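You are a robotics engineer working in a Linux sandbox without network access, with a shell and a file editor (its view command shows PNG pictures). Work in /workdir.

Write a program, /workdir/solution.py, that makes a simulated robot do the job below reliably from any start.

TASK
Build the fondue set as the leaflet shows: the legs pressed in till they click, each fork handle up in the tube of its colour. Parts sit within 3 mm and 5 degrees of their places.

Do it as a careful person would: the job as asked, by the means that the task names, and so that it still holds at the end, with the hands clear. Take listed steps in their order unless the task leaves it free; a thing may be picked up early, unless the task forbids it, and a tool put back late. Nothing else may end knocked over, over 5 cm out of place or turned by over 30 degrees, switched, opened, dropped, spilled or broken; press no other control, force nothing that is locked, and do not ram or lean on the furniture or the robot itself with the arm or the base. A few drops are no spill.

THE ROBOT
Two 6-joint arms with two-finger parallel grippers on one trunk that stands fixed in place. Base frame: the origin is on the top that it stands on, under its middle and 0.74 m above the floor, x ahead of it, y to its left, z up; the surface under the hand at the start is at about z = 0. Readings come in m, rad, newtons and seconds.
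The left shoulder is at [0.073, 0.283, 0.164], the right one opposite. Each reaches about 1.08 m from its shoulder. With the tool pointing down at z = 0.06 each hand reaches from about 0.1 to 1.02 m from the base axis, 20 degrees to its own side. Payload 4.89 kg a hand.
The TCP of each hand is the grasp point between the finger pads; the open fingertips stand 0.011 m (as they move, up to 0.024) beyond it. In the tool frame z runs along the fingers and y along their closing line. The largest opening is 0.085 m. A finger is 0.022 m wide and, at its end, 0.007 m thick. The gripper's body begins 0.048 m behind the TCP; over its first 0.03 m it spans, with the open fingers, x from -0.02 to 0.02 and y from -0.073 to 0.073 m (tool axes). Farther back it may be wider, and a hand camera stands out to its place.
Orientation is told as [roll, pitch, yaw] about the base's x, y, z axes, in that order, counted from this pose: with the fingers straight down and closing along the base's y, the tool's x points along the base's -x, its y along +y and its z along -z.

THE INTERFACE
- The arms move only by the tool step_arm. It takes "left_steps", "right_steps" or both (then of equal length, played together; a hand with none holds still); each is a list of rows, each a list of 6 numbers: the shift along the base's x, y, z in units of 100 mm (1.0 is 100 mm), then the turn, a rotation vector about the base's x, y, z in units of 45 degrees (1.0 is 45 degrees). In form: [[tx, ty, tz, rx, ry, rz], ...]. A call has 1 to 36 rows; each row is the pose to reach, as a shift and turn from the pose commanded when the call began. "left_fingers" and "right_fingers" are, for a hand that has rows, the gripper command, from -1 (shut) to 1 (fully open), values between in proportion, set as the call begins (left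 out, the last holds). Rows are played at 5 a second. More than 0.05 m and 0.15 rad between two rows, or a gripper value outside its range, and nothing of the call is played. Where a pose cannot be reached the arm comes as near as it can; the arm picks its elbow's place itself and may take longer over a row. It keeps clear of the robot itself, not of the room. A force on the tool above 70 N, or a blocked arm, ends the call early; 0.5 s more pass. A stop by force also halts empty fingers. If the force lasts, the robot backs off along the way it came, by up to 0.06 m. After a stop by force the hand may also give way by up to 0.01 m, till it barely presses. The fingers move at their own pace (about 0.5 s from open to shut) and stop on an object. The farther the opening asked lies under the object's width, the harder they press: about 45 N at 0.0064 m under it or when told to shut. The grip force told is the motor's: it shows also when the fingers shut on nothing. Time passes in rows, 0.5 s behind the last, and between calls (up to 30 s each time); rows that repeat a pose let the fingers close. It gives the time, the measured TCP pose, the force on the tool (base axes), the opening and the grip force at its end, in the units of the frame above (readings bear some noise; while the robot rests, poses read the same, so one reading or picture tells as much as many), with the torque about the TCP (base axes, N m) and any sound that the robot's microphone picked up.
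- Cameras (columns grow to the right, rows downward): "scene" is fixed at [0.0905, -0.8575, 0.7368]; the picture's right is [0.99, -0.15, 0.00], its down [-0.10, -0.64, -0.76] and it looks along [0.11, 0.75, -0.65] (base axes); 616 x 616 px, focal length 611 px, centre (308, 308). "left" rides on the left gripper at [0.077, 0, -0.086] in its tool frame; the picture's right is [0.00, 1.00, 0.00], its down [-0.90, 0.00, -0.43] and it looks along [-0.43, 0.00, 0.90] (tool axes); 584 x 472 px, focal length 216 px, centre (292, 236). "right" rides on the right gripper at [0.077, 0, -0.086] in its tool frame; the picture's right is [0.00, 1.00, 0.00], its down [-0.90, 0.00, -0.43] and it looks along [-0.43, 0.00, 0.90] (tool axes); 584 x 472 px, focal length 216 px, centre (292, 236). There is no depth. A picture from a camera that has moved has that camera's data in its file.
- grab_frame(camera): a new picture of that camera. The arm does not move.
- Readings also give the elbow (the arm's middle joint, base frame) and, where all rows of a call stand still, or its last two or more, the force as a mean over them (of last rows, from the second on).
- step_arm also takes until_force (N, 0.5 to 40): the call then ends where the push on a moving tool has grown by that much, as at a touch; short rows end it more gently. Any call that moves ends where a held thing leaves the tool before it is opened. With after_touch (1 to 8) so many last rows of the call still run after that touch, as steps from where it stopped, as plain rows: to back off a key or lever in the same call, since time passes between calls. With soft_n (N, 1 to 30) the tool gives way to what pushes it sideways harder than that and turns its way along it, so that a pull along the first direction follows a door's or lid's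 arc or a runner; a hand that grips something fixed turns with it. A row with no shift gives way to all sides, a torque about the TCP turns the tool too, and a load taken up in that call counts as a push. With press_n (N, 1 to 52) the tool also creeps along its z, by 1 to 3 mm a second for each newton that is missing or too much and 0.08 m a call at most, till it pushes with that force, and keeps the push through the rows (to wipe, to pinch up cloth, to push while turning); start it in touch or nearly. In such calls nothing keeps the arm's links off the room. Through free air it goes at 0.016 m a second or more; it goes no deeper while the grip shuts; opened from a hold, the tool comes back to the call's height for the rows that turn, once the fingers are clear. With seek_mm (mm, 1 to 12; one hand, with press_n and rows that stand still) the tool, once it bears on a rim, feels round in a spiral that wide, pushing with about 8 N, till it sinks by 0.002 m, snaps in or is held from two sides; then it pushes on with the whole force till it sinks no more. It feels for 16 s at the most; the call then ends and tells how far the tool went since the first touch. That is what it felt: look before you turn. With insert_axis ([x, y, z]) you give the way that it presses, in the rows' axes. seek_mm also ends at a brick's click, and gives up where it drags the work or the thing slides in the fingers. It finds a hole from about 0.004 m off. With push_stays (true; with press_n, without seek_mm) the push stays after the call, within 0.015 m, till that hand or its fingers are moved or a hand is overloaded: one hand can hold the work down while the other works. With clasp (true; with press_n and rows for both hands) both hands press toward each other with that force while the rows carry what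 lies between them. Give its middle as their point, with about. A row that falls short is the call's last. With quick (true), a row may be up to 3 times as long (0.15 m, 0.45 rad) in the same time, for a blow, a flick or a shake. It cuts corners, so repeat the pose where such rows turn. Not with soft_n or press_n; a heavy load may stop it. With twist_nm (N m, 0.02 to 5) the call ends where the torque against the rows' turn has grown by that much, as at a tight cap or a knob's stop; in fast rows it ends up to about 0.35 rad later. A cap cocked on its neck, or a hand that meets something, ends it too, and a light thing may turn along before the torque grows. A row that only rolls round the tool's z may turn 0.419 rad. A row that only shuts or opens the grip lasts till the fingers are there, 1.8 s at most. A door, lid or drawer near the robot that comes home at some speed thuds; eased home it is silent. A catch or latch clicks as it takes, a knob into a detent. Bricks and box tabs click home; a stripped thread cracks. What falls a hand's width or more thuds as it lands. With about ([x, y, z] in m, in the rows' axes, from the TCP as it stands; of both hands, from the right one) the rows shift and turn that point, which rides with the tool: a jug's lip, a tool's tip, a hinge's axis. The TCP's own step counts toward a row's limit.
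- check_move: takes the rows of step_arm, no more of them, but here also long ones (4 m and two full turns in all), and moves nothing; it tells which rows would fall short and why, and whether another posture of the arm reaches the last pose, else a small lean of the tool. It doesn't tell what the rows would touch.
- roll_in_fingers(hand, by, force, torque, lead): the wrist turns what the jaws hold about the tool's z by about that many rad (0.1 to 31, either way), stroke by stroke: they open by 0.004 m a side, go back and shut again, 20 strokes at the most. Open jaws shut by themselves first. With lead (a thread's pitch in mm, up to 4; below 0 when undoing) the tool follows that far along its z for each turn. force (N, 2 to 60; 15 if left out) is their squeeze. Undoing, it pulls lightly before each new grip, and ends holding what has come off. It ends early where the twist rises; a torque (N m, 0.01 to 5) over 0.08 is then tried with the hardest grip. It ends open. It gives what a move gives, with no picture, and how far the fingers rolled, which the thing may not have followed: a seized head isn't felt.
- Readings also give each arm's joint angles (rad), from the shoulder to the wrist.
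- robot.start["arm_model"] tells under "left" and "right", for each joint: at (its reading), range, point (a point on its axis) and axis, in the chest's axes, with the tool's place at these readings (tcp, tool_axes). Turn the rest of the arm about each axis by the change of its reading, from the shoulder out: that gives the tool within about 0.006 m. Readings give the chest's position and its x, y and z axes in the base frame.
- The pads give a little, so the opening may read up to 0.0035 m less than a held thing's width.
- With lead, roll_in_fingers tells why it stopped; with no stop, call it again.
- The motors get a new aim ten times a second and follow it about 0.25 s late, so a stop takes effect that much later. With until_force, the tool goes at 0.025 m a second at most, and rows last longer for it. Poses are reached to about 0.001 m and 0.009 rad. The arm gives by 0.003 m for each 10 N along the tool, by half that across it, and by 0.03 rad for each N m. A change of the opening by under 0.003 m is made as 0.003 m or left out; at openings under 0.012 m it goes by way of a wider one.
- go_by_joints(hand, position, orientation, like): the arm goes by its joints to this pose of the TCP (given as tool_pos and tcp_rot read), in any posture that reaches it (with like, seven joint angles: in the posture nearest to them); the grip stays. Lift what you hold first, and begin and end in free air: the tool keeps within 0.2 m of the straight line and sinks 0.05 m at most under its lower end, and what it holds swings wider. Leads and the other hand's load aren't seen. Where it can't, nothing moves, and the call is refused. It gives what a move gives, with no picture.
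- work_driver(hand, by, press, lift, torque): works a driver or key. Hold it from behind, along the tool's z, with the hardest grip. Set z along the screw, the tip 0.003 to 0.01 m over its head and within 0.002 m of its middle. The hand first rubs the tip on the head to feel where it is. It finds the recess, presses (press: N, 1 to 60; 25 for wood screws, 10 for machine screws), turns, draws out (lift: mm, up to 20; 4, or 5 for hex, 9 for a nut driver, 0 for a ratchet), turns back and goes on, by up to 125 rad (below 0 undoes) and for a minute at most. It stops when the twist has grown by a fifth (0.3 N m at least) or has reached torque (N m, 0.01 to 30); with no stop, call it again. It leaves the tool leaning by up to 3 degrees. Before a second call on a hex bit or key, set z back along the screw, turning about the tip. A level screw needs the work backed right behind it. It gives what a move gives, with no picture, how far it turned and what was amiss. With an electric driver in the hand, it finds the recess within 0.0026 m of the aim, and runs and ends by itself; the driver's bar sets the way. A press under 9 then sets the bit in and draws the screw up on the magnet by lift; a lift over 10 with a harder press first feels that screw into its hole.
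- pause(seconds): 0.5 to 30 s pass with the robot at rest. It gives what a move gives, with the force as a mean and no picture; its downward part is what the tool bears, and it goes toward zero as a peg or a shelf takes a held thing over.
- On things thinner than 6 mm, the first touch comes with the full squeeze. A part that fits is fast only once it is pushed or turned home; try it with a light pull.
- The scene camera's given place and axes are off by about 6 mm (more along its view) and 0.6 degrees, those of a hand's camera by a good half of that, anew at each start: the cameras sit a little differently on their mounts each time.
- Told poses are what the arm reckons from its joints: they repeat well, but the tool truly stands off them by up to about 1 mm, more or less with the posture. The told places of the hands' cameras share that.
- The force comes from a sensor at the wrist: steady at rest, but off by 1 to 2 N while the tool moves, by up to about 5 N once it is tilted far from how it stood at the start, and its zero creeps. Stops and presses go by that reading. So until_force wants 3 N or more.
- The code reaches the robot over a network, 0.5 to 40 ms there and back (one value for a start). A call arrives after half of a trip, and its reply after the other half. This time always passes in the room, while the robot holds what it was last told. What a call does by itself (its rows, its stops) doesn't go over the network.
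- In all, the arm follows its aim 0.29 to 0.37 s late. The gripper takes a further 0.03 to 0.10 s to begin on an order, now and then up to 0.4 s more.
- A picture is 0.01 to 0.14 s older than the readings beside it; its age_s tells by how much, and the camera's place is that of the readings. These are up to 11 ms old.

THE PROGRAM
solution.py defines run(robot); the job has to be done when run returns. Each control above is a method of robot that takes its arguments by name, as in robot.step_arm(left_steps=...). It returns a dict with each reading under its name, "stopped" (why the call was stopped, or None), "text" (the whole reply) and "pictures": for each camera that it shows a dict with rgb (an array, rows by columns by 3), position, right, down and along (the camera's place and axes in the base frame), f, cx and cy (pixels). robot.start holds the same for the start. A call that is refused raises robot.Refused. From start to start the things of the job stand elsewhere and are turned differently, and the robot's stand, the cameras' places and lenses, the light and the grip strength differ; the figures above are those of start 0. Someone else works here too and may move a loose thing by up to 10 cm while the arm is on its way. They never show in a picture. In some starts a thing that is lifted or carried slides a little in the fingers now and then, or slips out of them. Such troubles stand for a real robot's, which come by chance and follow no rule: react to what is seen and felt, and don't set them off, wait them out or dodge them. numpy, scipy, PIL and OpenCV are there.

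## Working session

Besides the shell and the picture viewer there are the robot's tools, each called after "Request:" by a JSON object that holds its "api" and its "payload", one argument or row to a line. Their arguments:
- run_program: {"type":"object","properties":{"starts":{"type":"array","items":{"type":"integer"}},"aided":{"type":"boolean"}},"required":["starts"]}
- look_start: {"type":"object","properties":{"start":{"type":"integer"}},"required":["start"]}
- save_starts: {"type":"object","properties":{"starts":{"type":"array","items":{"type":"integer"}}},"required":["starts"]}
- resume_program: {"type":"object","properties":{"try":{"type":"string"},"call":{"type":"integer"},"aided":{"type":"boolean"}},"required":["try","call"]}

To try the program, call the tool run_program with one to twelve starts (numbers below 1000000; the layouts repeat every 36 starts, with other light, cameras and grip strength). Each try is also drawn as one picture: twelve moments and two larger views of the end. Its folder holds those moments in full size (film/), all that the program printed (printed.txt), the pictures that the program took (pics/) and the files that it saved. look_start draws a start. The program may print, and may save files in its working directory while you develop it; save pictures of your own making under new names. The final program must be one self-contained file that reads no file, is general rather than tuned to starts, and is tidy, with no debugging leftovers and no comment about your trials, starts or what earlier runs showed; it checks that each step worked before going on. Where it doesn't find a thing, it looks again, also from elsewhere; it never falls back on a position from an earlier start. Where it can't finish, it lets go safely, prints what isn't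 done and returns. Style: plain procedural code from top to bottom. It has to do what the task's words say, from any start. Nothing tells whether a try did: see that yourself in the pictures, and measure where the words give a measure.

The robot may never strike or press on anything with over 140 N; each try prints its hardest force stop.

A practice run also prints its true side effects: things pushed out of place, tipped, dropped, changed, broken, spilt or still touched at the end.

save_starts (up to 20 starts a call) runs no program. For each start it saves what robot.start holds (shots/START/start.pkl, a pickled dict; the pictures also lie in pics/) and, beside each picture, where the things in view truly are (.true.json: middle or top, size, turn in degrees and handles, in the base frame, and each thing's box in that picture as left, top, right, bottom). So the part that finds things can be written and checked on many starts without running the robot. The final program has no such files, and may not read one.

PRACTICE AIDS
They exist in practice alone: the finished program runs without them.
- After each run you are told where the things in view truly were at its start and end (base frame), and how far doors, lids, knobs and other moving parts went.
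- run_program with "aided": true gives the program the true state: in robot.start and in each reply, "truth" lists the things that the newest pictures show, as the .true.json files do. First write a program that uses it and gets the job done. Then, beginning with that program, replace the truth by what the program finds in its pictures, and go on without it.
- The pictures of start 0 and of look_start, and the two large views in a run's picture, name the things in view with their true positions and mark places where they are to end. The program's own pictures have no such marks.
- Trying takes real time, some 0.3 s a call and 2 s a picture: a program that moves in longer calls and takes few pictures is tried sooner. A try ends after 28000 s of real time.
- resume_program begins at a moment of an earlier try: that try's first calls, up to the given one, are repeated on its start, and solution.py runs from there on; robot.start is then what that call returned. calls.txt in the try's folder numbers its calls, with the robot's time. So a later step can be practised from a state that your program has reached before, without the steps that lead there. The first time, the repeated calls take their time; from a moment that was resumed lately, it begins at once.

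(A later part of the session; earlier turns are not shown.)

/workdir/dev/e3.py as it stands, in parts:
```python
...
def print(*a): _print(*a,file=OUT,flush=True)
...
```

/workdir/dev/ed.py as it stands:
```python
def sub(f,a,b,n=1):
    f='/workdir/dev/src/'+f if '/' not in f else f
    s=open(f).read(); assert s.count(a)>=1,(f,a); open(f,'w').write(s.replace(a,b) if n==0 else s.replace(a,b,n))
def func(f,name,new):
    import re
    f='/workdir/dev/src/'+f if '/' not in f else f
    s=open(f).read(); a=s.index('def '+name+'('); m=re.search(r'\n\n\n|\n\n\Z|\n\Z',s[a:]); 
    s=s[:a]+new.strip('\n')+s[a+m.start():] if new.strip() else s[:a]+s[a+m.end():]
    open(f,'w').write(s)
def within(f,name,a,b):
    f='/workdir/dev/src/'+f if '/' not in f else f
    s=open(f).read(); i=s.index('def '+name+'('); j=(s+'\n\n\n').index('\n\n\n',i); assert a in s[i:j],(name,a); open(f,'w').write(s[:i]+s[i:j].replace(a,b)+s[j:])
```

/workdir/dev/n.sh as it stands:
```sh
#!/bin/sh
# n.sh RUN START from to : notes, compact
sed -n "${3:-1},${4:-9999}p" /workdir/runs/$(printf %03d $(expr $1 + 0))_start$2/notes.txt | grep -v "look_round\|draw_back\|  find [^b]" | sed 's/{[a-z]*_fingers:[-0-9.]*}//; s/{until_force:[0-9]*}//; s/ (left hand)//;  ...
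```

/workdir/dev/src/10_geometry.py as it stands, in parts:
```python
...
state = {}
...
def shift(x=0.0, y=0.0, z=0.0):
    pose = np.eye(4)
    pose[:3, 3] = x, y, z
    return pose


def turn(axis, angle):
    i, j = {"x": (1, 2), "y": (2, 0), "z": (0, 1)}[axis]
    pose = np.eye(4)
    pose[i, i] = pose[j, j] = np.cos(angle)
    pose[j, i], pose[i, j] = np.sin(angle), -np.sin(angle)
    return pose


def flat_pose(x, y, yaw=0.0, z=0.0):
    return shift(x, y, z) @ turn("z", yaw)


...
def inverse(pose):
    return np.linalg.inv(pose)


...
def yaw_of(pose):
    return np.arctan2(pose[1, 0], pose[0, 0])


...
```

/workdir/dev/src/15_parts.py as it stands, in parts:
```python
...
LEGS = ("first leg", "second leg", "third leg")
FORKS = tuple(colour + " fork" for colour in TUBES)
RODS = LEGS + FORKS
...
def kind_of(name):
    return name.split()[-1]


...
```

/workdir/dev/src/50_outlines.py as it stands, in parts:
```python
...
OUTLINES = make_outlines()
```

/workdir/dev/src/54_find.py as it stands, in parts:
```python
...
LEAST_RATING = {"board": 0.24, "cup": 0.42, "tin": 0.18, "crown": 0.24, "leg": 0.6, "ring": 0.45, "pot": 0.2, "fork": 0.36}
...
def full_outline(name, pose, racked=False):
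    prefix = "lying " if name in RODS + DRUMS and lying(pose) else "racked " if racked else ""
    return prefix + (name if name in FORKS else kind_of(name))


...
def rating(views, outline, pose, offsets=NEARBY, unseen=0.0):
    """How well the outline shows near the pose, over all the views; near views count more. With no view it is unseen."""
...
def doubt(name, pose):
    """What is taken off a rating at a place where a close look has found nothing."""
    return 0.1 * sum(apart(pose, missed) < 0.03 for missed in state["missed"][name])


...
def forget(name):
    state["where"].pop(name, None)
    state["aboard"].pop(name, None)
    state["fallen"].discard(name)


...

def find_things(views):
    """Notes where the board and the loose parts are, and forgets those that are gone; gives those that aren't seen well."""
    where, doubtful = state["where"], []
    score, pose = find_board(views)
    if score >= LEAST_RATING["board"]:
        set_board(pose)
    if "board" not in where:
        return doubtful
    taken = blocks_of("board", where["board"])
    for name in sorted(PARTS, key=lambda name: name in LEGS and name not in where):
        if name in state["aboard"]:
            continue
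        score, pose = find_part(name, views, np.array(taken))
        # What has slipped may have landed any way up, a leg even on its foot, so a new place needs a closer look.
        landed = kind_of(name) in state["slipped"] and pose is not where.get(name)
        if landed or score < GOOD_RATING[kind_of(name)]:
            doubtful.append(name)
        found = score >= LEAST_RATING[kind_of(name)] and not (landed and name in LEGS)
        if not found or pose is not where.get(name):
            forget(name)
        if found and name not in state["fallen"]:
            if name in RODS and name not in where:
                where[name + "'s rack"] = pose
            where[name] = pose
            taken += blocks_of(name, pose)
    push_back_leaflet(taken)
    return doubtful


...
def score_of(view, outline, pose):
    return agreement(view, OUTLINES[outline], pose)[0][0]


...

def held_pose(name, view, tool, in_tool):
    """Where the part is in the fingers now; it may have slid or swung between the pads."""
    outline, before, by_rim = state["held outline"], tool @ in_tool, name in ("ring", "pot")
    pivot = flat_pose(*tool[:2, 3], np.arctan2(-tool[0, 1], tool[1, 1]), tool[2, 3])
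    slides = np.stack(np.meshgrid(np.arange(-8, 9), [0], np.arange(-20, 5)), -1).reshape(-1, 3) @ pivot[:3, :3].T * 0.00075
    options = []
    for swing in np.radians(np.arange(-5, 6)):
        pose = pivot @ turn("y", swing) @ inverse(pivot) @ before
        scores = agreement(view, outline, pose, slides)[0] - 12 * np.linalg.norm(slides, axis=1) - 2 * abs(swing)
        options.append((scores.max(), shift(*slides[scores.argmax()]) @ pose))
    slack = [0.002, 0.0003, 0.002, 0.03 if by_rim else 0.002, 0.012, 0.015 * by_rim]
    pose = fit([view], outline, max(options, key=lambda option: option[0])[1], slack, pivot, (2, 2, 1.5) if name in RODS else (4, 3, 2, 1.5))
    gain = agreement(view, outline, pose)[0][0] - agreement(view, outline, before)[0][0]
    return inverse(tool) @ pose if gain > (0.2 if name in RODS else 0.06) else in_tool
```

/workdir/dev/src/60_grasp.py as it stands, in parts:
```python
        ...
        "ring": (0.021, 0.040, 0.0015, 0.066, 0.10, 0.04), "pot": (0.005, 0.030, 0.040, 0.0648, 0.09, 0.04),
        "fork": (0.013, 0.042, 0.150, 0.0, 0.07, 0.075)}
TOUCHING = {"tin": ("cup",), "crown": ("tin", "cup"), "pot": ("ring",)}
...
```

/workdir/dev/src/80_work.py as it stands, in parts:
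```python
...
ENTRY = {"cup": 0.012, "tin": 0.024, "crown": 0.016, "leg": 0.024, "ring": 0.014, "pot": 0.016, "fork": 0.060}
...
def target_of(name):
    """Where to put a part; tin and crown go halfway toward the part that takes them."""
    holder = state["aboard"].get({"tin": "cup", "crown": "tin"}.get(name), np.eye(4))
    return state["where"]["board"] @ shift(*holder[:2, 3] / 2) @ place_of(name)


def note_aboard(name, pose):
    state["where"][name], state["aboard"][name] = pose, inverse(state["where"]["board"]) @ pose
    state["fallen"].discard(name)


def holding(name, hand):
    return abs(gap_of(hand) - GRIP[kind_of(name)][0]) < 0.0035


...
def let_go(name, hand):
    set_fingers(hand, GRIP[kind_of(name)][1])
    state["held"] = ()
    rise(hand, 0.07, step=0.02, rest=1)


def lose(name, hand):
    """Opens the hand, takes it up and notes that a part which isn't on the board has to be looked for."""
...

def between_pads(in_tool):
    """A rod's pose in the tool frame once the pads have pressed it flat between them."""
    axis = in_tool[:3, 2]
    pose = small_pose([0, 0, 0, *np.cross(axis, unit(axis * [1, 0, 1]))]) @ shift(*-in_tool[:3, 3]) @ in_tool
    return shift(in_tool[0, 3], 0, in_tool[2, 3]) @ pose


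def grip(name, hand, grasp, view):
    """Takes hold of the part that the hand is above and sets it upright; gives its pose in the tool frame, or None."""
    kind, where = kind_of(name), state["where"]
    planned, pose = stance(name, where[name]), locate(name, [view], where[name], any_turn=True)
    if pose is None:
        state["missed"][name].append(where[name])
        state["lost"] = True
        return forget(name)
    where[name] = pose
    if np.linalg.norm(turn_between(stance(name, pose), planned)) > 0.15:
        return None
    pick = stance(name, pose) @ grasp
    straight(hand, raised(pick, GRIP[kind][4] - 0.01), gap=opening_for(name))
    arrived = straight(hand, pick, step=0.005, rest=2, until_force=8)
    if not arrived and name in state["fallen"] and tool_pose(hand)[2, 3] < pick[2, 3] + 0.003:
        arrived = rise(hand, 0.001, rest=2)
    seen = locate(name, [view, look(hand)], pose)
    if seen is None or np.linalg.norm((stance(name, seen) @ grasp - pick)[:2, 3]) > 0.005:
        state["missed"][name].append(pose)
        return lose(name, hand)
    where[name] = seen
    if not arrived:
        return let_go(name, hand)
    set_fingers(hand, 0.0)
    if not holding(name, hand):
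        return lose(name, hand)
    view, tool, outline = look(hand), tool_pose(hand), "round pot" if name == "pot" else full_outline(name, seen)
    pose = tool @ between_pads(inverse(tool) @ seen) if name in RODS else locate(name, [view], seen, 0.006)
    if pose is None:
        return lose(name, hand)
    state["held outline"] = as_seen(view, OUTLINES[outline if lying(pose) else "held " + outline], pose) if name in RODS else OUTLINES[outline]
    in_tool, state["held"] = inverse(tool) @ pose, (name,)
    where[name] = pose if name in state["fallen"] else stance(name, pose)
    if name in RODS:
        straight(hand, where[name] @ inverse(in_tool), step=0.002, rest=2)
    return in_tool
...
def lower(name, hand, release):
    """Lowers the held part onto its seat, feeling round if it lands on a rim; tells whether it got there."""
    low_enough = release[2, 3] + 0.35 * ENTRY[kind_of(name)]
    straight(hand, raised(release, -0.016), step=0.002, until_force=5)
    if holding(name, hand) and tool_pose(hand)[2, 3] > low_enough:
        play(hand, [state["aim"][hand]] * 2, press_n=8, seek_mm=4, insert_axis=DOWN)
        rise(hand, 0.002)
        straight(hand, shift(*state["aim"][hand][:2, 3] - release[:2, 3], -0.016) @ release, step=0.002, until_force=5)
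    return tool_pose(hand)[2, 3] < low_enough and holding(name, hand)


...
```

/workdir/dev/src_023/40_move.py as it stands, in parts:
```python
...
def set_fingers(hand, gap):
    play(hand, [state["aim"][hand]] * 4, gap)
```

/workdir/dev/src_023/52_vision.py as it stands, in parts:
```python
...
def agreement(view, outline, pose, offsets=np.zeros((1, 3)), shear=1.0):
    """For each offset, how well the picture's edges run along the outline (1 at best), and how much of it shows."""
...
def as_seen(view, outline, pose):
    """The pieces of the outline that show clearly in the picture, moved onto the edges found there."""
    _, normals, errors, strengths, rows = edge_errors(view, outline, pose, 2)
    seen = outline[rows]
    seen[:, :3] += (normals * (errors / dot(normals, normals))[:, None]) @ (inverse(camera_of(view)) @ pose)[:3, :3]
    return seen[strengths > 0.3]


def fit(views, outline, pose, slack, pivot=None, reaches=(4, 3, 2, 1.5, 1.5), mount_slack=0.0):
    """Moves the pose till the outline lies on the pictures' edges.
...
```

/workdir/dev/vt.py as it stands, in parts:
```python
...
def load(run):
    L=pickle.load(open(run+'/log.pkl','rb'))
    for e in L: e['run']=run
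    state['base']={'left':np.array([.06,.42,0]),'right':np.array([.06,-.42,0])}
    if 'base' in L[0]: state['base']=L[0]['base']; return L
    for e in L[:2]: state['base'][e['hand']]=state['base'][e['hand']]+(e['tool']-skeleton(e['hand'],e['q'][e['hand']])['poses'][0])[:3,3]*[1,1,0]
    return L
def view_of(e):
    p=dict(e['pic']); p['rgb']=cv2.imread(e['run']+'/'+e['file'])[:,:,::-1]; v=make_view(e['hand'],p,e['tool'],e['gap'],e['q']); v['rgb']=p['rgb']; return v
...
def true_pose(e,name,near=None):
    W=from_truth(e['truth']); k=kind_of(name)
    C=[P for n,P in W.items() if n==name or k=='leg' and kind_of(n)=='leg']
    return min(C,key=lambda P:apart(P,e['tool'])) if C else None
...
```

```bash
cd /workdir && cp -r dev/src dev/src_025 && cat > /tmp/e.py <<'E'
exec(open('/workdir/dev/ed.py').read())
func('54_find.py','held_pose','''
def held_pose(name, view, tool, in_tool):
    """Where the part is in the fingers now; it may have slid or swung between the pads."""
    outline, before, by_rim = state["held outline"], tool @ in_tool, name in ("ring", "pot")
    pivot = flat_pose(*tool[:2, 3], np.arctan2(-tool[0, 1], tool[1, 1]), tool[2, 3])
    score = agreement(view, outline, before)[0][0]
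    # A rod that hardly shows where it was may have slid right down to its end.
    depth, caution = (40, 4) if name in RODS and score < 0.25 else (20, 12)
    slides = 0.00075 * np.stack(np.meshgrid(np.arange(-8, 9), [0], np.arange(-depth, 5)), -1).reshape(-1, 3) @ pivot[:3, :3].T
    options = []
    for swing in np.radians(np.arange(-5, 6)):
        pose = pivot @ turn("y", swing) @ inverse(pivot) @ before
        scores = agreement(view, outline, pose, slides)[0] - caution * np.linalg.norm(slides, axis=1) - 2 * abs(swing)
        options.append((scores.max(), shift(*slides[scores.argmax()]) @ pose))
    slack = [0.002, 0.0003, 0.002, 0.03 if by_rim else 0.002, 0.012, 0.015 * by_rim]
    pose = max(options, key=lambda option: option[0])[1]
    pose = fit([view], outline, pose, slack, pivot, (2, 2, 1.5) if name in RODS else (4, 3, 2, 1.5))
    gain = agreement(view, outline, pose)[0][0] - score
    return inverse(tool) @ pose if gain > (0.2 if name in RODS else 0.06) else in_tool
''')
sub('54_find.py','def find_things(views):','''def dropped_into_place(name, views):
    """Whether a rod that has slipped stands in its socket or tube after all."""
    if name not in RODS or name in state["where"] or kind_of(name) not in state["slipped"]:
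        return False
    pose = target_of(name)
    return rating(views, full_outline(name, pose, name in LEGS), pose) - doubt(name, pose) > LEAST_RATING[kind_of(name)]


def find_things(views):''')
sub('54_find.py','''        if name in state["aboard"]:
            continue
        score, pose = find_part''','''        if dropped_into_place(name, views):
            note_aboard(name, target_of(name))
        if name in state["aboard"]:
            continue
        score, pose = find_part''')
E
python3 /tmp/e.py; cat > /tmp/a.py <<'E'
exec(open('/workdir/dev/vt.py').read())
def test(run,name,kg,ks):
    L=load('/workdir/runs/'+run); E={int(e['file'][1:4]):e for e in L}
    g=E[kg]; state['mount']=g['mount']; v=view_of(g); P=g['where'][name]
    P=g['tool']@between_pads(inverse(g['tool'])@P)
    state['held outline']=as_seen(v,OUTLINES['held '+full_outline(name,P)],P); it=inverse(g['tool'])@P
    for k in ks:
        e=E[k]; v=view_of(e); r=held_pose(name,v,e['tool'],it); T=true_pose(e,name)
        o=state['held outline']
        print(run,k,len(o),'score %.2f %.2f true %.2f'%tuple(agreement(v,o,Q)[0][0] for Q in (e['tool']@it,e['tool']@r,T@turn('z',yaw_of(e['tool']@it)-yaw_of(T)))),'err before',((e['tool']@it-T)[:3,3]*1000),'after',((e['tool']@r-T)[:3,3]*1000))
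exec(open('/workdir/dev/src/80_work.py').read())
test('025_start55','green fork',130,(132,133))
test('025_start55','yellow fork',92,(94,95))
test('023_start82','green fork',122,(124,125))
test('020_start43','green fork',119,(121,122))
E
OPENBLAS_NUM_THREADS=1 python3 /tmp/a.py 2>&1 | tail -50
```

```text
025_start55 132 50 score 0.16 0.16 true 0.26 err before [-1.44 -2.27 22.83] after [-1.44 -2.27 22.83]
025_start55 133 50 score 0.13 0.13 true 0.31 err before [-1.01 -3.79 22.22] after [-1.01 -3.79 22.22]
025_start55 94 19 score 0.01 0.54 true 0.46 err before [ 0.57 -0.15  2.1 ] after [ 5.01 -2.71 -4.94]
025_start55 95 19 score 0.07 0.48 true 0.37 err before [0.16 0.24 3.1 ] after [-3.93  2.96  5.22]
023_start82 124 31 score 0.05 0.49 true 0.45 err before [ 1.02 -0.86  1.21] after [ 0.5  -1.   -2.06]
023_start82 125 31 score 0.29 0.29 true 0.31 err before [ 0.55 -0.21  1.41] after [ 0.55 -0.21  1.41]
020_start43 121 31 score 0.09 0.51 true 0.30 err before [5.96 3.6  1.61] after [ 6.86  4.31 -4.55]
020_start43 122 31 score 0.08 0.47 true 0.10 err before [7.4  4.28 2.24] after [4.76 3.15 1.2 ]
```

```bash
cd /workdir && cat > /tmp/e.py <<'E'
exec(open('/workdir/dev/ed.py').read())
sub('54_find.py','''    score = agreement(view, outline, before)[0][0]
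    # A rod that hardly shows where it was may have slid right down to its end.
    depth, caution = (40, 4) if name in RODS and score < 0.25 else (20, 12)
''','')
sub('54_find.py','np.arange(-depth, 5)','np.arange(-20, 5)')
sub('54_find.py','- caution * np','- 12 * np')
sub('54_find.py','gain = agreement(view, outline, pose)[0][0] - score','gain = agreement(view, outline, pose)[0][0] - agreement(view, outline, before)[0][0]')
sub('60_grasp.py','"fork": (0.013, 0.042, 0.150, 0.0, 0.07, 0.075)','"fork": (0.013, 0.042, 0.150, 0.0, 0.07, 0.09)')
sub('80_work.py','low_enough = release[2, 3] + 0.35 * ENTRY[kind_of(name)]','low_enough = release[2, 3] + (0.5 if name in FORKS else 0.35) * ENTRY[kind_of(name)]')
sub('80_work.py','''def between_pads(in_tool):''','''def note_missing(name, hand):
    """Notes that a part isn't where it was thought to be; if that was on the board, it has fallen."""
    state["missed"][name].append(state["where"][name])
    if name in state["aboard"]:
        state["slipped"][kind_of(name)] = state["aim"][hand]
    state["lost"] = True
    forget(name)


def between_pads(in_tool):''')
sub('80_work.py','''        state["missed"][name].append(where[name])
        state["lost"] = True
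        return forget(name)
''','''        return note_missing(name, hand)
''')
sub('80_work.py','''    set_fingers(hand, 0.0)
    if not holding(name, hand):
        return lose(name, hand)
    view, tool''','''    set_fingers(hand, 0.0)
    if not holding(name, hand):
        note_missing(name, hand)
        return let_go(name, hand)
    view, tool''')
sub('80_work.py','''    if pose is None:
        return False
    note_aboard(name, pose)''','''    # A fork that lies across its tube can look somewhat like one that stands in it.
    if pose is None or name in FORKS and score_of(view, name, pose) < 0.37:
        return False
    note_aboard(name, pose)''')
E
python3 /tmp/e.py
sh dev/build.sh debug; OPENBLAS_NUM_THREADS=1 timeout 500 python3 dev/sim2.py 0 20 2>&1 | tail -22
```

```text
1795 solution.py
17 MISSING 10 ['third leg'] g0.042 B [ 0.378 -0.033] 170 S cup:r tin:rSS
failed 1 of 20
```

Request:
{"api": "run_program", "payload": {
  "starts": [84,85,86,87,88,89,90,91,109,110,114,115],
  "aided": true
}}

```text
start 84: the program ran to its end; ended at 1039 s after 634 calls; force stops 0; side effects: none; picture: runs/026_start84/film.png
truly, at the start (base frame, m): basalt board middle [0.323, 0.174, 0.036], turned 2.0 degrees; burner cup middle [0.306, -0.209, 0.012], turned -136.0 degrees; fuel tin middle [0.285, -0.097, 0.016], turned 33.0 degrees; flame crown middle [0.083, -0.079, 0.009], turned 163.0 degrees; stand ring middle [0.425, 0.397, 0.005], turned -71.0 degrees; enamel caquelon middle [0.427, -0.063, 0.035], turned -90.0 degrees; green dipping fork middle [0.168, 0.565, 0.101], turned -77.0 degrees; blue dipping fork middle [0.221, 0.578, 0.101], turned -77.0 degrees; yellow dipping fork middle [0.275, 0.59, 0.101], turned -77.0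 degrees; red dipping fork middle [0.328, 0.603, 0.101], turned -77.0 degrees; stand leg middle [0.209, 0.456, 0.057], turned 97.0 degrees; stand leg middle [0.215, 0.401, 0.057], turned 97.0 degrees; stand leg middle [0.222, 0.346, 0.057], turned 97.0 degrees; fork rack middle [0.248, 0.584, 0.016], turned 13.0 degrees; leaflet middle [0.652, 0.23, 0.133], turned -88.0 degrees; leg rack middle [0.215, 0.401, 0.016], turned -83.0 degrees
truly, at the end (base frame, m): basalt board middle [0.323, 0.174, 0.036], turned 2.0 degrees; burner cup middle [0.324, 0.174, 0.028], turned -103.0 degrees; flame crown middle [0.323, 0.172, 0.049], turned 105.0 degrees; stand ring middle [0.323, 0.174, 0.109], turned -118.0 degrees; enamel caquelon middle [0.324, 0.174, 0.137], turned 2.0 degrees; green dipping fork middle [0.216, 0.241, 0.109], turned -147.0 degrees; blue dipping fork middle [0.432, 0.106, 0.109], turned -167.0 degrees; yellow dipping fork middle [0.426, 0.25, 0.109], turned -164.0 degrees; red dipping fork middle [0.22, 0.098, 0.109], turned -178.0 degrees; stand leg middle [0.267, 0.139, 0.065], turned 54.0 degrees; stand leg middle [0.321, 0.24, 0.065], turned 84.0 degrees; leg rack middle [0.216, 0.401, 0.016], turned -84.0 degrees; leaflet middle [0.652, 0.23, 0.133], turned -88.0 degrees
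The fondue set is built.

start 85: the program ran to its end; ended at 1174 s after 657 calls; force stops 0; side effects: none; picture: runs/026_start85/film.png
truly, at the start (base frame, m): basalt board middle [0.256, -0.051, 0.036], turned 90.0 degrees; burner cup middle [0.452, 0.004, 0.012], turned -16.0 degrees; fuel tin middle [0.199, -0.519, 0.016], turned -121.0 degrees; flame crown middle [0.136, -0.308, 0.009], turned -141.0 degrees; stand ring middle [0.429, 0.196, 0.005], turned -8.0 degrees; enamel caquelon middle [0.384, -0.353, 0.035], turned 55.0 degrees; green dipping fork middle [0.255, 0.429, 0.101], turned -116.0 degrees; blue dipping fork middle [0.305, 0.405, 0.101], turned -116.0 degrees; yellow dipping fork middle [0.354, 0.381, 0.101], turned -116.0 degrees; red dipping fork middle [0.404, 0.357, 0.101], turned -116.0 degrees; stand leg middle [0.252, 0.229, 0.057], turned 99.0 degrees; stand leg middle [0.261, 0.175, 0.057], turned 99.0 degrees; stand leg middle [0.269, 0.121, 0.057], turned 99.0 degrees; leaflet middle [0.633, -0.095, 0.133], turned -90.0 degrees; fork rack middle [0.33, 0.393, 0.016], turned -26.0 degrees
truly, at the end (base frame, m): basalt board middle [0.256, -0.051, 0.036], turned 90.0 degrees; stand ring middle [0.257, -0.052, 0.109], turned -30.0 degrees; enamel caquelon middle [0.256, -0.051, 0.137], turned 89.0 degrees; green dipping fork middle [0.184, -0.157, 0.109], turned -178.0 degrees; blue dipping fork middle [0.328, 0.053, 0.109], turned -161.0 degrees; yellow dipping fork middle [0.184, 0.054, 0.109], turned 179.0 degrees; red dipping fork middle [0.328, -0.156, 0.109], turned 171.0 degrees; stand leg middle [0.19, -0.051, 0.065], turned 53.0 degrees; stand leg middle [0.29, 0.006, 0.065], turned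 83.0 degrees; leg rack middle [0.26, 0.175, 0.016], turned -81.0 degrees
The fondue set is built.

start 86: the program ran to its end; ended at 826 s after 504 calls; force stops 0; side effects: none; picture: runs/026_start86/film.png
truly, at the start (base frame, m): basalt board middle [0.348, 0.157, 0.036], turned 101.0 degrees; burner cup middle [0.255, -0.151, 0.012], turned 48.0 degrees; fuel tin middle [0.404, -0.274, 0.016], turned 42.0 degrees; flame crown middle [0.16, 0.087, 0.009], turned 76.0 degrees; stand ring middle [0.448, 0.427, 0.005], turned -74.0 degrees; enamel caquelon middle [0.413, -0.09, 0.035], turned -89.0 degrees; green dipping fork middle [0.157, 0.596, 0.101], turned -99.0 degrees; blue dipping fork middle [0.211, 0.588, 0.101], turned -99.0 degrees; yellow dipping fork middle [0.265, 0.579, 0.101], turned -99.0 degrees; red dipping fork middle [0.32, 0.57, 0.101], turned -99.0 degrees; stand leg middle [0.207, 0.457, 0.057], turned 88.0 degrees; stand leg middle [0.205, 0.402, 0.057], turned 88.0 degrees; stand leg middle [0.204, 0.347, 0.057], turned 88.0 degrees; leaflet middle [0.625, 0.078, 0.133], turned -91.0 degrees; leg rack middle [0.205, 0.402, 0.016], turned -92.0 degrees; fork rack middle [0.238, 0.583, 0.016], turned -9.0 degrees
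truly, at the end (base frame, m): basalt board middle [0.348, 0.157, 0.036], turned 101.0 degrees; burner cup middle [0.348, 0.157, 0.028], turned 89.0 degrees; flame crown middle [0.348, 0.157, 0.049], turned 103.0 degrees; stand ring middle [0.347, 0.157, 0.109], turned -139.0 degrees; enamel caquelon middle [0.348, 0.157, 0.137], turned -78.0 degrees; green dipping fork middle [0.297, 0.04, 0.109], turned 122.0 degrees; blue dipping fork middle [0.399, 0.273, 0.109], turned 138.0 degrees; yellow dipping fork middle [0.257, 0.247, 0.109], turned -175.0 degrees; red dipping fork middle [0.437, 0.067, 0.109], turned -178.0 degrees; stand leg middle [0.283, 0.145, 0.065], turned 70.0 degrees; stand leg middle [0.37, 0.219, 0.065], turned 14.0 degrees; leg rack middle [0.205, 0.402, 0.016], turned -92.0 degrees; leaflet middle [0.625, 0.078, 0.133], turned -91.0 degrees
The fondue set is built.

start 87: the program ran to its end; ended at 1022 s after 628 calls; force stops 0; side effects: none; picture: runs/026_start87/film.png
truly, at the start (base frame, m): basalt board middle [0.377, -0.154, 0.036], turned -77.0 degrees; burner cup middle [0.189, -0.21, 0.012], turned -89.0 degrees; fuel tin middle [0.202, -0.082, 0.016], turned 26.0 degrees; flame crown middle [0.112, -0.246, 0.009], turned -6.0 degrees; stand ring middle [0.393, 0.111, 0.005], turned -70.0 degrees; enamel caquelon middle [0.181, -0.6, 0.035], turned -162.0 degrees; green dipping fork middle [0.302, 0.335, 0.101], turned -114.0 degrees; blue dipping fork middle [0.353, 0.313, 0.101], turned -114.0 degrees; yellow dipping fork middle [0.403, 0.29, 0.101], turned -114.0 degrees; red dipping fork middle [0.453, 0.268, 0.101], turned -114.0 degrees; stand leg middle [0.248, 0.167, 0.057], turned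 86.0 degrees; stand leg middle [0.244, 0.112, 0.057], turned 86.0 degrees; stand leg middle [0.241, 0.057, 0.057], turned 86.0 degrees; leaflet middle [0.619, -0.099, 0.133], turned -89.0 degrees; fork rack middle [0.378, 0.301, 0.016], turned -24.0 degrees
truly, at the end (base frame, m): basalt board middle [0.34, -0.203, 0.036], turned -77.0 degrees; stand ring middle [0.341, -0.203, 0.109], turned -77.0 degrees; enamel caquelon middle [0.341, -0.203, 0.137], turned -77.0 degrees; green dipping fork middle [0.387, -0.085, 0.109], turned -175.0 degrees; blue dipping fork middle [0.292, -0.322, 0.109], turned -177.0 degrees; yellow dipping fork middle [0.435, -0.289, 0.109], turned -146.0 degrees; red dipping fork middle [0.246, -0.116, 0.109], turned -176.0 degrees; stand leg middle [0.295, -0.155, 0.065], turned 54.0 degrees; fork rack middle [0.377, 0.302, 0.016], turned -24.0 degrees; leaflet middle [0.619, -0.099, 0.133], turned -89.0 degrees
The fondue set is built.

start 88: the program ran to its end; ended at 999 s after 576 calls; force stops 0; side effects: none; picture: runs/026_start88/film.png
truly, at the start (base frame, m): basalt board middle [0.339, -0.093, 0.036], turned -86.0 degrees; fuel tin middle [0.204, -0.503, 0.016], turned -100.0 degrees; flame crown middle [0.186, -0.154, 0.009], turned -12.0 degrees; stand ring middle [0.414, 0.157, 0.005], turned -75.0 degrees; enamel caquelon middle [0.396, -0.373, 0.035], turned -87.0 degrees; green dipping fork middle [0.269, 0.319, 0.101], turned -67.0 degrees; blue dipping fork middle [0.32, 0.343, 0.101], turned -67.0 degrees; yellow dipping fork middle [0.37, 0.362, 0.101], turned -67.0 degrees; red dipping fork middle [0.421, 0.383, 0.101], turned -67.0 degrees; stand leg middle [0.185, 0.218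, 0.057], turned 99.0 degrees; stand leg middle [0.193, 0.164, 0.057], turned 99.0 degrees; stand leg middle [0.201, 0.109, 0.057], turned 99.0 degrees; leaflet middle [0.646, -0.163, 0.133], turned -88.0 degrees
truly, at the end (base frame, m): basalt board middle [0.339, -0.093, 0.036], turned -86.0 degrees; burner cup middle [0.339, -0.093, 0.028], turned 58.0 degrees; flame crown middle [0.34, -0.093, 0.049], turned -7.0 degrees; stand ring middle [0.339, -0.094, 0.109], turned -86.0 degrees; enamel caquelon middle [0.34, -0.093, 0.137], turned -86.0 degrees; green dipping fork middle [0.404, 0.017, 0.109], turned -122.0 degrees; blue dipping fork middle [0.276, -0.201, 0.109], turned -132.0 degrees; yellow dipping fork middle [0.419, -0.192, 0.109], turned -122.0 degrees; red dipping fork middle [0.26, 0.007, 0.109], turned -108.0 degrees; stand leg middle [0.302, -0.038, 0.065], turned 73.0 degrees; stand leg middle [0.31, -0.152, 0.065], turned 70.0 degrees; stand leg middle [0.405, -0.088, 0.065], turned 105.0 degrees; leg rack middle [0.193, 0.164, 0.016], turned -81.0 degrees; fork rack middle [0.345, 0.352, 0.016], turned 23.0 degrees
The fondue set is built.

start 89: the program ran to its end; ended at 739 s after 425 calls; force stops 0; side effects: none; picture: runs/026_start89/film.png
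truly, at the start (base frame, m): basalt board middle [0.378, -0.033, 0.036], turned 170.0 degrees; burner cup middle [0.323, -0.335, 0.012], turned 46.0 degrees; fuel tin middle [0.121, -0.057, 0.016], turned -66.0 degrees; flame crown middle [0.335, -0.206, 0.009], turned 141.0 degrees; stand ring middle [0.398, 0.22, 0.005], turned 92.0 degrees; enamel caquelon middle [0.255, -0.512, 0.035], turned -90.0 degrees; green dipping fork middle [0.268, 0.362, 0.101], turned -76.0 degrees; blue dipping fork middle [0.321, 0.375, 0.101], turned -76.0 degrees; yellow dipping fork middle [0.374, 0.389, 0.101], turned -76.0 degrees; red dipping fork middle [0.428, 0.402, 0.101], turned -76.0 degrees; stand leg middle [0.23, 0.26, 0.057], turned 72.0 degrees; stand leg middle [0.213, 0.208, 0.057], turned 72.0 degrees; stand leg middle [0.196, 0.155, 0.057], turned 72.0 degrees; leaflet middle [0.658, -0.057, 0.133], turned -89.0 degrees
truly, at the end (base frame, m): basalt board middle [0.378, -0.033, 0.036], turned 170.0 degrees; burner cup middle [0.379, -0.033, 0.028], turned 96.0 degrees; flame crown middle [0.378, -0.032, 0.049], turned 176.0 degrees; stand ring middle [0.379, -0.033, 0.109], turned 50.0 degrees; enamel caquelon middle [0.379, -0.033, 0.137], turned -10.0 degrees; green dipping fork middle [0.469, -0.122, 0.109], turned -144.0 degrees; blue dipping fork middle [0.286, 0.055, 0.109], turned -138.0 degrees; yellow dipping fork middle [0.262, -0.087, 0.109], turned -146.0 degrees; red dipping fork middle [0.493, 0.02, 0.109], turned -127.0 degrees; stand leg middle [0.367, -0.098, 0.065], turned 53.0 degrees; stand leg middle [0.328, 0.009, 0.065], turned 47.0 degrees; leg rack middle [0.213, 0.208, 0.016], turned -108.0 degrees
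The fondue set is built.

start 90: the program ran to its end; ended at 797 s after 453 calls; force stops 0; side effects: none; picture: runs/026_start90/film.png
truly, at the start (base frame, m): basalt board middle [0.372, -0.015, 0.036], turned -176.0 degrees; burner cup middle [0.217, -0.182, 0.012], turned -46.0 degrees; fuel tin middle [0.217, -0.293, 0.016], turned -100.0 degrees; flame crown middle [0.251, -0.415, 0.009], turned -24.0 degrees; stand ring middle [0.354, 0.221, 0.005], turned -69.0 degrees; enamel caquelon middle [0.382, -0.261, 0.035], turned -103.0 degrees; green dipping fork middle [0.285, 0.4, 0.101], turned -92.0 degrees; blue dipping fork middle [0.34, 0.398, 0.101], turned -92.0 degrees; yellow dipping fork middle [0.395, 0.396, 0.101], turned -92.0 degrees; red dipping fork middle [0.45, 0.394, 0.101], turned -92.0 degrees; stand leg middle [0.147, 0.157, 0.057], turned 107.0 degrees; stand leg middle [0.163, 0.105, 0.057], turned 107.0 degrees; stand leg middle [0.18, 0.052, 0.057], turned 107.0 degrees; leaflet middle [0.648, -0.033, 0.133], turned -92.0 degrees; fork rack middle [0.368, 0.397, 0.016], turned -2.0 degrees
truly, at the end (base frame, m): basalt board middle [0.372, -0.015, 0.036], turned -176.0 degrees; burner cup middle [0.372, -0.016, 0.028], turned -28.0 degrees; flame crown middle [0.372, -0.016, 0.049], turned 10.0 degrees; stand ring middle [0.372, -0.016, 0.109], turned -56.0 degrees; enamel caquelon middle [0.372, -0.017, 0.137], turned 4.0 degrees; green dipping fork middle [0.482, -0.08, 0.109], turned -163.0 degrees; blue dipping fork middle [0.263, 0.05, 0.109], turned -164.0 degrees; yellow dipping fork middle [0.273, -0.094, 0.109], turned -165.0 degrees; red dipping fork middle [0.472, 0.063, 0.109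], turned -133.0 degrees; stand leg middle [0.313, 0.014, 0.065], turned 110.0 degrees; stand leg middle [0.377, -0.081, 0.065], turned 81.0 degrees; leg rack middle [0.164, 0.104, 0.016], turned -73.0 degrees
The fondue set is built.

start 91: the program ran to its end; ended at 823 s after 463 calls; force stops 0; side effects: none; picture: runs/026_start91/film.png
truly, at the start (base frame, m): basalt board middle [0.312, -0.038, 0.036], turned -18.0 degrees; burner cup middle [0.286, -0.534, 0.012], turned 79.0 degrees; fuel tin middle [0.205, -0.275, 0.016], turned 105.0 degrees; flame crown middle [0.095, -0.234, 0.009], turned -145.0 degrees; stand ring middle [0.36, 0.185, 0.005], turned -89.0 degrees; enamel caquelon middle [0.449, -0.392, 0.035], turned 168.0 degrees; green dipping fork middle [0.262, 0.379, 0.101], turned -95.0 degrees; blue dipping fork middle [0.316, 0.374, 0.101], turned -95.0 degrees; yellow dipping fork middle [0.371, 0.369, 0.101], turned -95.0 degrees; red dipping fork middle [0.426, 0.364, 0.101], turned -95.0 degrees; stand leg middle [0.177, 0.263, 0.057], turned 64.0 degrees; stand leg middle [0.153, 0.213, 0.057], turned 64.0 degrees; stand leg middle [0.128, 0.164, 0.057], turned 64.0 degrees; leaflet middle [0.647, -0.017, 0.133], turned -90.0 degrees; fork rack middle [0.344, 0.372, 0.016], turned -5.0 degrees
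truly, at the end (base frame, m): basalt board middle [0.312, -0.038, 0.036], turned -18.0 degrees; burner cup middle [0.312, -0.038, 0.028], turned -178.0 degrees; flame crown middle [0.311, -0.038, 0.049], turned -117.0 degrees; stand ring middle [0.312, -0.038, 0.109], turned -138.0 degrees; enamel caquelon middle [0.312, -0.038, 0.137], turned 162.0 degrees; green dipping fork middle [0.234, 0.063, 0.109], turned -172.0 degrees; blue dipping fork middle [0.39, -0.138, 0.109], turned -154.0 degrees; yellow dipping fork middle [0.433, 0.0, 0.109], turned -145.0 degrees; red dipping fork middle [0.19, -0.076, 0.109], turned -173.0 degrees; stand leg middle [0.356, -0.087, 0.065], turned 16.0 degrees; stand leg middle [0.247, -0.052, 0.065], turned 31.0 degrees; leg rack middle [0.153, 0.213, 0.016], turned -116.0 degrees; fork rack middle [0.343, 0.372, 0.016], turned -6.0 degrees
The fondue set is built.

start 109: the program ran to its end; ended at 739 s after 425 calls; force stops 0; side effects: none; picture: runs/026_start109/film.png
truly, at the start (base frame, m): basalt board middle [0.124, -0.192, 0.036], turned 93.0 degrees; burner cup middle [0.374, -0.135, 0.012], turned 63.0 degrees; fuel tin middle [0.234, -0.463, 0.016], turned -81.0 degrees; flame crown middle [0.463, -0.28, 0.009], turned -154.0 degrees; stand ring middle [0.372, 0.087, 0.005], turned -75.0 degrees; enamel caquelon middle [0.392, -0.52, 0.035], turned -2.0 degrees; green dipping fork middle [0.152, 0.293, 0.101], turned -100.0 degrees; blue dipping fork middle [0.204, 0.283, 0.101], turned -100.0 degrees; yellow dipping fork middle [0.258, 0.274, 0.101], turned -100.0 degrees; red dipping fork middle [0.31, 0.264, 0.101], turned -100.0 degrees; stand leg middle [0.208, 0.183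, 0.057], turned 81.0 degrees; stand leg middle [0.199, 0.129, 0.057], turned 81.0 degrees; stand leg middle [0.19, 0.074, 0.057], turned 81.0 degrees; leg rack middle [0.199, 0.129, 0.016], turned -99.0 degrees; fork rack middle [0.231, 0.278, 0.016], turned -10.0 degrees; leaflet middle [0.629, -0.135, 0.133], turned -92.0 degrees
truly, at the end (base frame, m): basalt board middle [0.124, -0.192, 0.036], turned 93.0 degrees; stand ring middle [0.125, -0.192, 0.109], turned -147.0 degrees; enamel caquelon middle [0.124, -0.193, 0.137], turned -86.0 degrees; green dipping fork middle [0.058, -0.301, 0.109], turned 68.0 degrees; blue dipping fork middle [0.193, -0.085, 0.109], turned -113.0 degrees; yellow dipping fork middle [0.047, -0.09, 0.109], turned -142.0 degrees; red dipping fork middle [0.201, -0.293, 0.109], turned 160.0 degrees; stand leg middle [0.058, -0.195, 0.065], turned 58.0 degrees; leg rack middle [0.199, 0.129, 0.016], turned -99.0 degrees; fork rack middle [0.231, 0.279, 0.016], turned -10.0 degrees
The fondue set is built.

start 110: the program ran to its end; ended at 322 s after 183 calls; force stops 0; side effects: dip fork rack tipped; picture: runs/026_start110/film.png
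truly, at the start (base frame, m): basalt board middle [0.284, 0.196, 0.036], turned -175.0 degrees; burner cup middle [0.152, -0.18, 0.012], turned -61.0 degrees; fuel tin middle [0.169, 0.018, 0.016], turned -135.0 degrees; flame crown middle [0.122, -0.297, 0.009], turned -148.0 degrees; stand ring middle [0.436, 0.419, 0.005], turned -100.0 degrees; enamel caquelon middle [0.373, -0.111, 0.035], turned -17.0 degrees; green dipping fork middle [0.334, 0.614, 0.101], turned -103.0 degrees; blue dipping fork middle [0.387, 0.601, 0.101], turned -103.0 degrees; yellow dipping fork middle [0.441, 0.588, 0.101], turned -103.0 degrees; red dipping fork middle [0.495, 0.576, 0.101], turned -103.0 degrees; stand leg middle [0.219, 0.505, 0.057], turned 98.0 degrees; stand leg middle [0.227, 0.45, 0.057], turned 98.0 degrees; stand leg middle [0.235, 0.396, 0.057], turned 98.0 degrees; leaflet middle [0.633, 0.04, 0.133], turned -96.0 degrees; leg rack middle [0.227, 0.45, 0.016], turned -82.0 degrees; fork rack middle [0.414, 0.595, 0.016], turned -13.0 degrees
truly, at the end (base frame, m): basalt board middle [0.284, 0.196, 0.036], turned -175.0 degrees; burner cup middle [0.152, -0.18, 0.012], turned -61.0 degrees; fuel tin middle [0.169, 0.018, 0.016], turned -135.0 degrees; flame crown middle [0.122, -0.297, 0.009], turned -148.0 degrees; stand ring middle [0.436, 0.419, 0.005], turned -100.0 degrees; enamel caquelon middle [0.373, -0.111, 0.035], turned -17.0 degrees; green dipping fork middle [0.301, 0.472, 0.018], turned 136.0 degrees; blue dipping fork middle [0.357, 0.465, 0.019], turned 165.0 degrees; yellow dipping fork middle [0.412, 0.449, 0.023], turned 160.0 degrees; red dipping fork middle [0.463, 0.434, 0.023], turned 165.0 degrees; stand leg middle [0.219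, 0.505, 0.057], turned 98.0 degrees; stand leg middle [0.227, 0.45, 0.057], turned 98.0 degrees; stand leg middle [0.235, 0.396, 0.057], turned 98.0 degrees
Not done, these parts are not in place: cup, tin, crown, first leg, second leg, third leg, ring, pot, red fork, green fork, blue fork, yellow fork

start 114: the program ran to its end; ended at 1039 s after 608 calls; force stops 0; side effects: none; picture: runs/026_start114/film.png
truly, at the start (base frame, m): basalt board middle [0.236, 0.027, 0.036], turned 101.0 degrees; burner cup middle [0.452, -0.064, 0.012], turned -113.0 degrees; fuel tin middle [0.363, -0.389, 0.016], turned 174.0 degrees; flame crown middle [0.253, -0.4, 0.009], turned -9.0 degrees; stand ring middle [0.437, 0.276, 0.005], turned -165.0 degrees; enamel caquelon middle [0.394, -0.234, 0.035], turned -180.0 degrees; green dipping fork middle [0.327, 0.478, 0.101], turned -106.0 degrees; blue dipping fork middle [0.38, 0.462, 0.101], turned -106.0 degrees; yellow dipping fork middle [0.433, 0.447, 0.101], turned -106.0 degrees; red dipping fork middle [0.486, 0.431, 0.101], turned -106.0 degrees; stand leg middle [0.214, 0.348, 0.057], turned 85.0 degrees; stand leg middle [0.209, 0.294, 0.057], turned 85.0 degrees; stand leg middle [0.204, 0.239, 0.057], turned 85.0 degrees; fork rack middle [0.406, 0.455, 0.016], turned -16.0 degrees; leg rack middle [0.209, 0.294, 0.016], turned -95.0 degrees; leaflet middle [0.656, 0.068, 0.133], turned -92.0 degrees
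truly, at the end (base frame, m): basalt board middle [0.236, 0.027, 0.036], turned 101.0 degrees; stand ring middle [0.237, 0.026, 0.109], turned -139.0 degrees; enamel caquelon middle [0.236, 0.026, 0.137], turned -78.0 degrees; green dipping fork middle [0.187, -0.09, 0.109], turned 148.0 degrees; blue dipping fork middle [0.286, 0.144, 0.109], turned -125.0 degrees; yellow dipping fork middle [0.145, 0.115, 0.109], turned 176.0 degrees; red dipping fork middle [0.327, -0.062, 0.109], turned -155.0 degrees; stand leg middle [0.257, 0.089, 0.065], turned 36.0 degrees; fork rack middle [0.406, 0.454, 0.016], turned -16.0 degrees
The fondue set is built.

start 115: the program ran to its end; ended at 943 s after 533 calls; force stops 0; side effects: none; picture: runs/026_start115/film.png
truly, at the start (base frame, m): basalt board middle [0.351, -0.033, 0.036], turned 164.0 degrees; burner cup middle [0.206, -0.223, 0.012], turned -85.0 degrees; fuel tin middle [0.374, -0.449, 0.016], turned -70.0 degrees; flame crown middle [0.179, -0.306, 0.009], turned -179.0 degrees; stand ring middle [0.381, 0.237, 0.005], turned -93.0 degrees; enamel caquelon middle [0.42, -0.287, 0.035], turned 69.0 degrees; green dipping fork middle [0.23, 0.422, 0.101], turned -107.0 degrees; blue dipping fork middle [0.282, 0.406, 0.101], turned -107.0 degrees; yellow dipping fork middle [0.335, 0.389, 0.101], turned -107.0 degrees; red dipping fork middle [0.387, 0.373, 0.101], turned -107.0 degrees; stand leg middle [0.225, 0.245, 0.057], turned 67.0 degrees; stand leg middle [0.203, 0.194, 0.057], turned 67.0 degrees; stand leg middle [0.182, 0.144, 0.057], turned 67.0 degrees; leaflet middle [0.646, -0.044, 0.133], turned -90.0 degrees; fork rack middle [0.309, 0.398, 0.016],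 turned -17.0 degrees
truly, at the end (base frame, m): basalt board middle [0.351, -0.032, 0.036], turned 164.0 degrees; burner cup middle [0.35, -0.032, 0.028], turned -71.0 degrees; flame crown middle [0.35, -0.033, 0.049], turned -135.0 degrees; stand ring middle [0.35, -0.032, 0.109], turned -76.0 degrees; enamel caquelon middle [0.351, -0.031, 0.137], turned 164.0 degrees; green dipping fork middle [0.432, -0.13, 0.109], turned -153.0 degrees; blue dipping fork middle [0.269, 0.065, 0.109], turned 175.0 degrees; yellow dipping fork middle [0.229, -0.072, 0.109], turned 179.0 degrees; red dipping fork middle [0.471, 0.007, 0.109], turned -153.0 degrees; stand leg middle [0.305, 0.015, 0.065], turned 8.0 degrees; stand leg middle [0.333, -0.096, 0.065], turned 51.0 degrees; stand leg middle [0.415, -0.016, 0.065], turned 79.0 degrees; fork rack middle [0.309, 0.396, 0.016], turned -18.0 degrees
The fondue set is built.
```

```bash
cd /workdir
OPENBLAS_NUM_THREADS=1 python3 dev/s.py 26 | cut -c1-420; W=190 sh dev/n.sh 26 110 1 60
```

```text
84 n=634 t=1038.5 cpu 54.39 S@1 r|cup:r|tin:r|cro:r|thi:l24|sec:r|fir:r|rin:l|pot:l|blu:l t|blu:r tt|blu:l t|blu:r tttttt|blu:l tt|blu:r t|yel:l|red:l t|red:r t|red:l t|red:r t|red:l|gre:l12 t|gre:r t|gre:l t|gre:r tt|gre:l t|gre:r t|gre:l tt|gre:r tt|blu:l|yel:l|red:r|pot:r|gre:l 
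    FINAL cup 1.0/0 tin 1.0/0 cro 2.0/0 rin 0.0/0 caq 1.0/0/y0 gre 1.4/0 blu 1.6/0 yel 0.7/0 red 0.7/0 The fondue set is built.
85 n=657 t=1173.6 cpu 73.45 S@1 r|cup:r|tin:r12 short@72|cro:l12|thi:r|fir:l|sec:r slid2@213|rin:l SLIP@240 FAIL@232 S@245 r i0.87|rin:r|pot:r|blu:l tt|blu:r|yel:l t|yel:r tt|yel:l t|yel:r tt|yel:l t|yel:r t|yel:l t|yel:r t|yel:l tt|yel:r tt|red:l tt|red:r t|red:l tt|red:r t|red:l ttt|gre:l12 t|gre:l t|gre:r|blu:r|pot:l|yel:l|red:r|gre:r 
    FINAL cup 1.0/0 tin 1.0/0 cro 1.0/0 rin 1.4/0 caq 0.0/0/y-1 gre 1.0/0 blu 1.0/0 yel 0.0/0 red 0.0/0 The fondue set is built.
86 n=504 t=825.7 cpu 45.78 S@1 r|cup:l|tin:r|cro:l|sec:r|thi:r12 seek@179|fir:l24|rin:l|pot:l|red:l t|red:r t|red:l|gre:l t|gre:r t|blu:l tt|yel:l tttttttttttt|red:r|gre:r|pot:r|blu:l|yel:l 
    FINAL cup 0.0/0 tin 0.0/0 cro 0.0/0 rin 1.0/0 caq 0.0/0/y1 gre 0.4/0 blu 0.9/0 yel 0.7/0 red 1.8/0 The fondue set is built.
87 n=628 t=1021.6 cpu 59.56 S@1 r CALFAIL S@41 r|cup:l|tin:r|cro:l|fir:r|sec:r|thi:r|rin:r|pot:r|gre:l t|gre:r t|yel:r ttttttt|red:l t|red:r t|red:l t|red:r t|blu:l t|blu:r tttttttttttt|gre:l|yel:r|red:l|pot:r|blu:r 
    FINAL cup 1.4/0 tin 1.4/0 cro 1.0/0 rin 1.0/0 caq 1.0/0/y0 gre 0.7/0 blu 1.5/1 yel 1.2/0 red 0.9/0 The fondue set is built.
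88 n=576 t=998.6 cpu 62.28 S@1 r|cup:l|tin:r24 none@77 FAIL@73 S@82 r|tin:r slid3@118|cro:r|fir:l|sec:r|thi:l|rin:r|pot:r STOP@307 STOP@312 STOP@317 SLIP@318 FAIL@294 S@323 r i0.59|pot:l|gre:l|red:l tttt|red:r t|red:l|yel:l|blu:l tt|blu:r t|blu:l ttt|blu:r t|blu:l ttttt|gre:r|red:l|pot:r|yel:r|blu:l 
    FINAL cup 0.0/0 tin 1.0/0 cro 1.0/0 rin 1.0/0 caq 1.0/0/y0 gre 0.6/0 blu 2.3/1 yel 1.1/0 red 0.3/0 The fondue set is built.
89 n=425 t=739.3 cpu 40.17 S@1 r|cup:r|tin:r|cro:r none@98 FAIL@94 S@103 r|cro:l|sec:r slid15@170|thi:r|fir:r slid3@238 seek@242|rin:l slid3@271|pot:r|red:l slid3@331 t|red:r ttt|red:l|gre:l t|gre:r ttt|blu:l|yel:l t|yel:r|red:l|gre:r|pot:r|blu:l|yel:l 
    FINAL cup 1.0/0 tin 0.0/0 cro 1.0/0 rin 1.0/0 caq 1.0/0/y0 gre 0.2/0 blu 1.6/0 yel 1.3/0 red 1.0/0 The fondue set is built.
90 n=453 t=796.9 cpu 42.61 S@1 r|cup:l|tin:l|cro:r12|sec:l|thi:l|fir:r|rin:l|pot:r|red:l t|red:r t|red:l tttt|red:r|gre:l t|blu:l tt|yel:l t|yel:r t|yel:l tt|yel:r|red:r|gre:l|pot:r|blu:l|yel:l 
    FINAL cup 1.0/0 tin 1.4/0 cro 1.0/0 rin 1.0/0 caq 2.0/0/y0 gre 0.6/0 blu 0.9/0 yel 0.7/0 red 1.2/0 The fondue set is built.
91 n=463 t=822.5 cpu 47.82 S@1 r|cup:r|tin:l|cro:l|fir:l12|thi:r|sec:r|rin:l|pot:r|yel:l tt|yel:r t|yel:l t|yel:r ttt|yel:l t|yel:r ttt|yel:l|blu:l t|gre:l t|red:l t|yel:r|pot:l|blu:l|gre:l|red:l 
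    FINAL cup 0.0/0 tin 1.4/0 cro 1.0/0 rin 0.0/0 caq 0.0/0/y0 gre 0.4/0 blu 1.0/0 yel 2.3/0 red 2.0/1 The fondue set is built.
109 n=425 t=739.5 cpu 39.10 S@1 r|cup:l|tin:r12|cro:l|thi:r|fir:l seek@184|sec:l|rin:l|pot:l24|blu:l12 t|blu:l tttttt|yel:l12|red:l12 t|red:l ttt|gre:l12|blu:l|yel:l|pot:l|red:l|gre:l 
    FINAL cup 1.0/0 tin 1.0/0 cro 1.4/0 rin 1.0/0 caq 1.0/0/y1 gre 0.6/0 blu 3.1/1 yel 1.0/0 red 0.4/0 The fondue set is built.
110 n=183 t=322.5 cpu 41.12 S@1 short@5 r short@23 short@24 short@25 r short@43 short@44 short@45 r short@63 short@64 short@65 r short@85 short@86 short@87 short@88 short@89 short@90 CALFAIL S@92 short@93 short@95 short@96 short@97 r short@115 short@116 short@117 r short@135 short@136 short@137 r short@155 short@156 short@157 r short@177 short@178 short@179 short@180 short@181 short@182 CALFAIL short@185 short@186 sh
    FINAL cup 398.5/0 tin 211.9/0 cro 518.9/0 rin 269.9/0 caq 319.6/0/y-22 gre 351.3/97 blu 276.4/97 yel 403.4/94 red 176.6/94  first leg, second leg, third leg, ring, pot, red fork, green fork, blue fork, yellow fork
114 n=608 t=1039.1 cpu 56.09 S@1 r|cup:r|tin:r|cro:r12|sec:r|fir:r|thi:r|rin:r|pot:r|red:r24 t|red:r|blu:r24 t|blu:r ttttt|gre:l ttt|gre:r t|gre:l t|gre:r ttt|gre:l ttt|gre:r tt|gre:l tt|gre:r|yel:l t|yel:r tt|yel:l t|red:l|pot:r|blu:l|gre:r|yel:r 
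    FINAL cup 1.0/0 tin 0.0/0 cro 1.0/0 rin 1.4/0 caq 1.0/0/y1 gre 1.7/0 blu 0.7/0 yel 1.4/1 red 0.4/0 The fondue set is built.
115 n=533 t=943.1 cpu 47.72 S@1 r|cup:l|tin:r|cro:l|sec:l seek@151|thi:l slid4@179 seek@186|fir:l|rin:l|pot:r|red:l t|red:r t|red:l t|red:r t|red:l|gre:r12|blu:l12 t|blu:r tt|blu:l|yel:l t|yel:r tttttt|yel:l tt|yel:r tt|yel:l t|red:l|pot:r|gre:r|blu:r|yel:r 
    FINAL cup 1.0/0 tin 1.0/0 cro 1.4/0 rin 1.0/0 caq 1.0/0/y0 gre 0.2/0 blu 1.5/0 yel 1.3/1 red 1.5/0 The fondue set is built.
>>> survey [[pot ring tin crown cup red fork green fork blue fork yellow fork first leg second leg third leg]]
find board [0.5014 <280.4 197.2 0.0 y-175.5 l0.0>]
find blue fork [0.598 <380.0 604.0 8.0 y0.0 l0.0>]
find_things [[v0 v1 v2 v3]] -> [red fork second leg third leg]  (6.7s)
find board [0.5787 <280.4 197.2 0.0 y-175.5 l0.0>]
find blue fork [0.6576 <380.0 604.0 8.0 y0.0 l0.0>]
find_things [[v0 v1 v2 v3 v4 v5 v6]] -> [red fork]  
find board [0.6058 <280.4 197.2 0.0 y-175.5 l0.0>]
find blue fork [0.6576 <380.0 604.0 8.0 y0.0 l0.0>]
```

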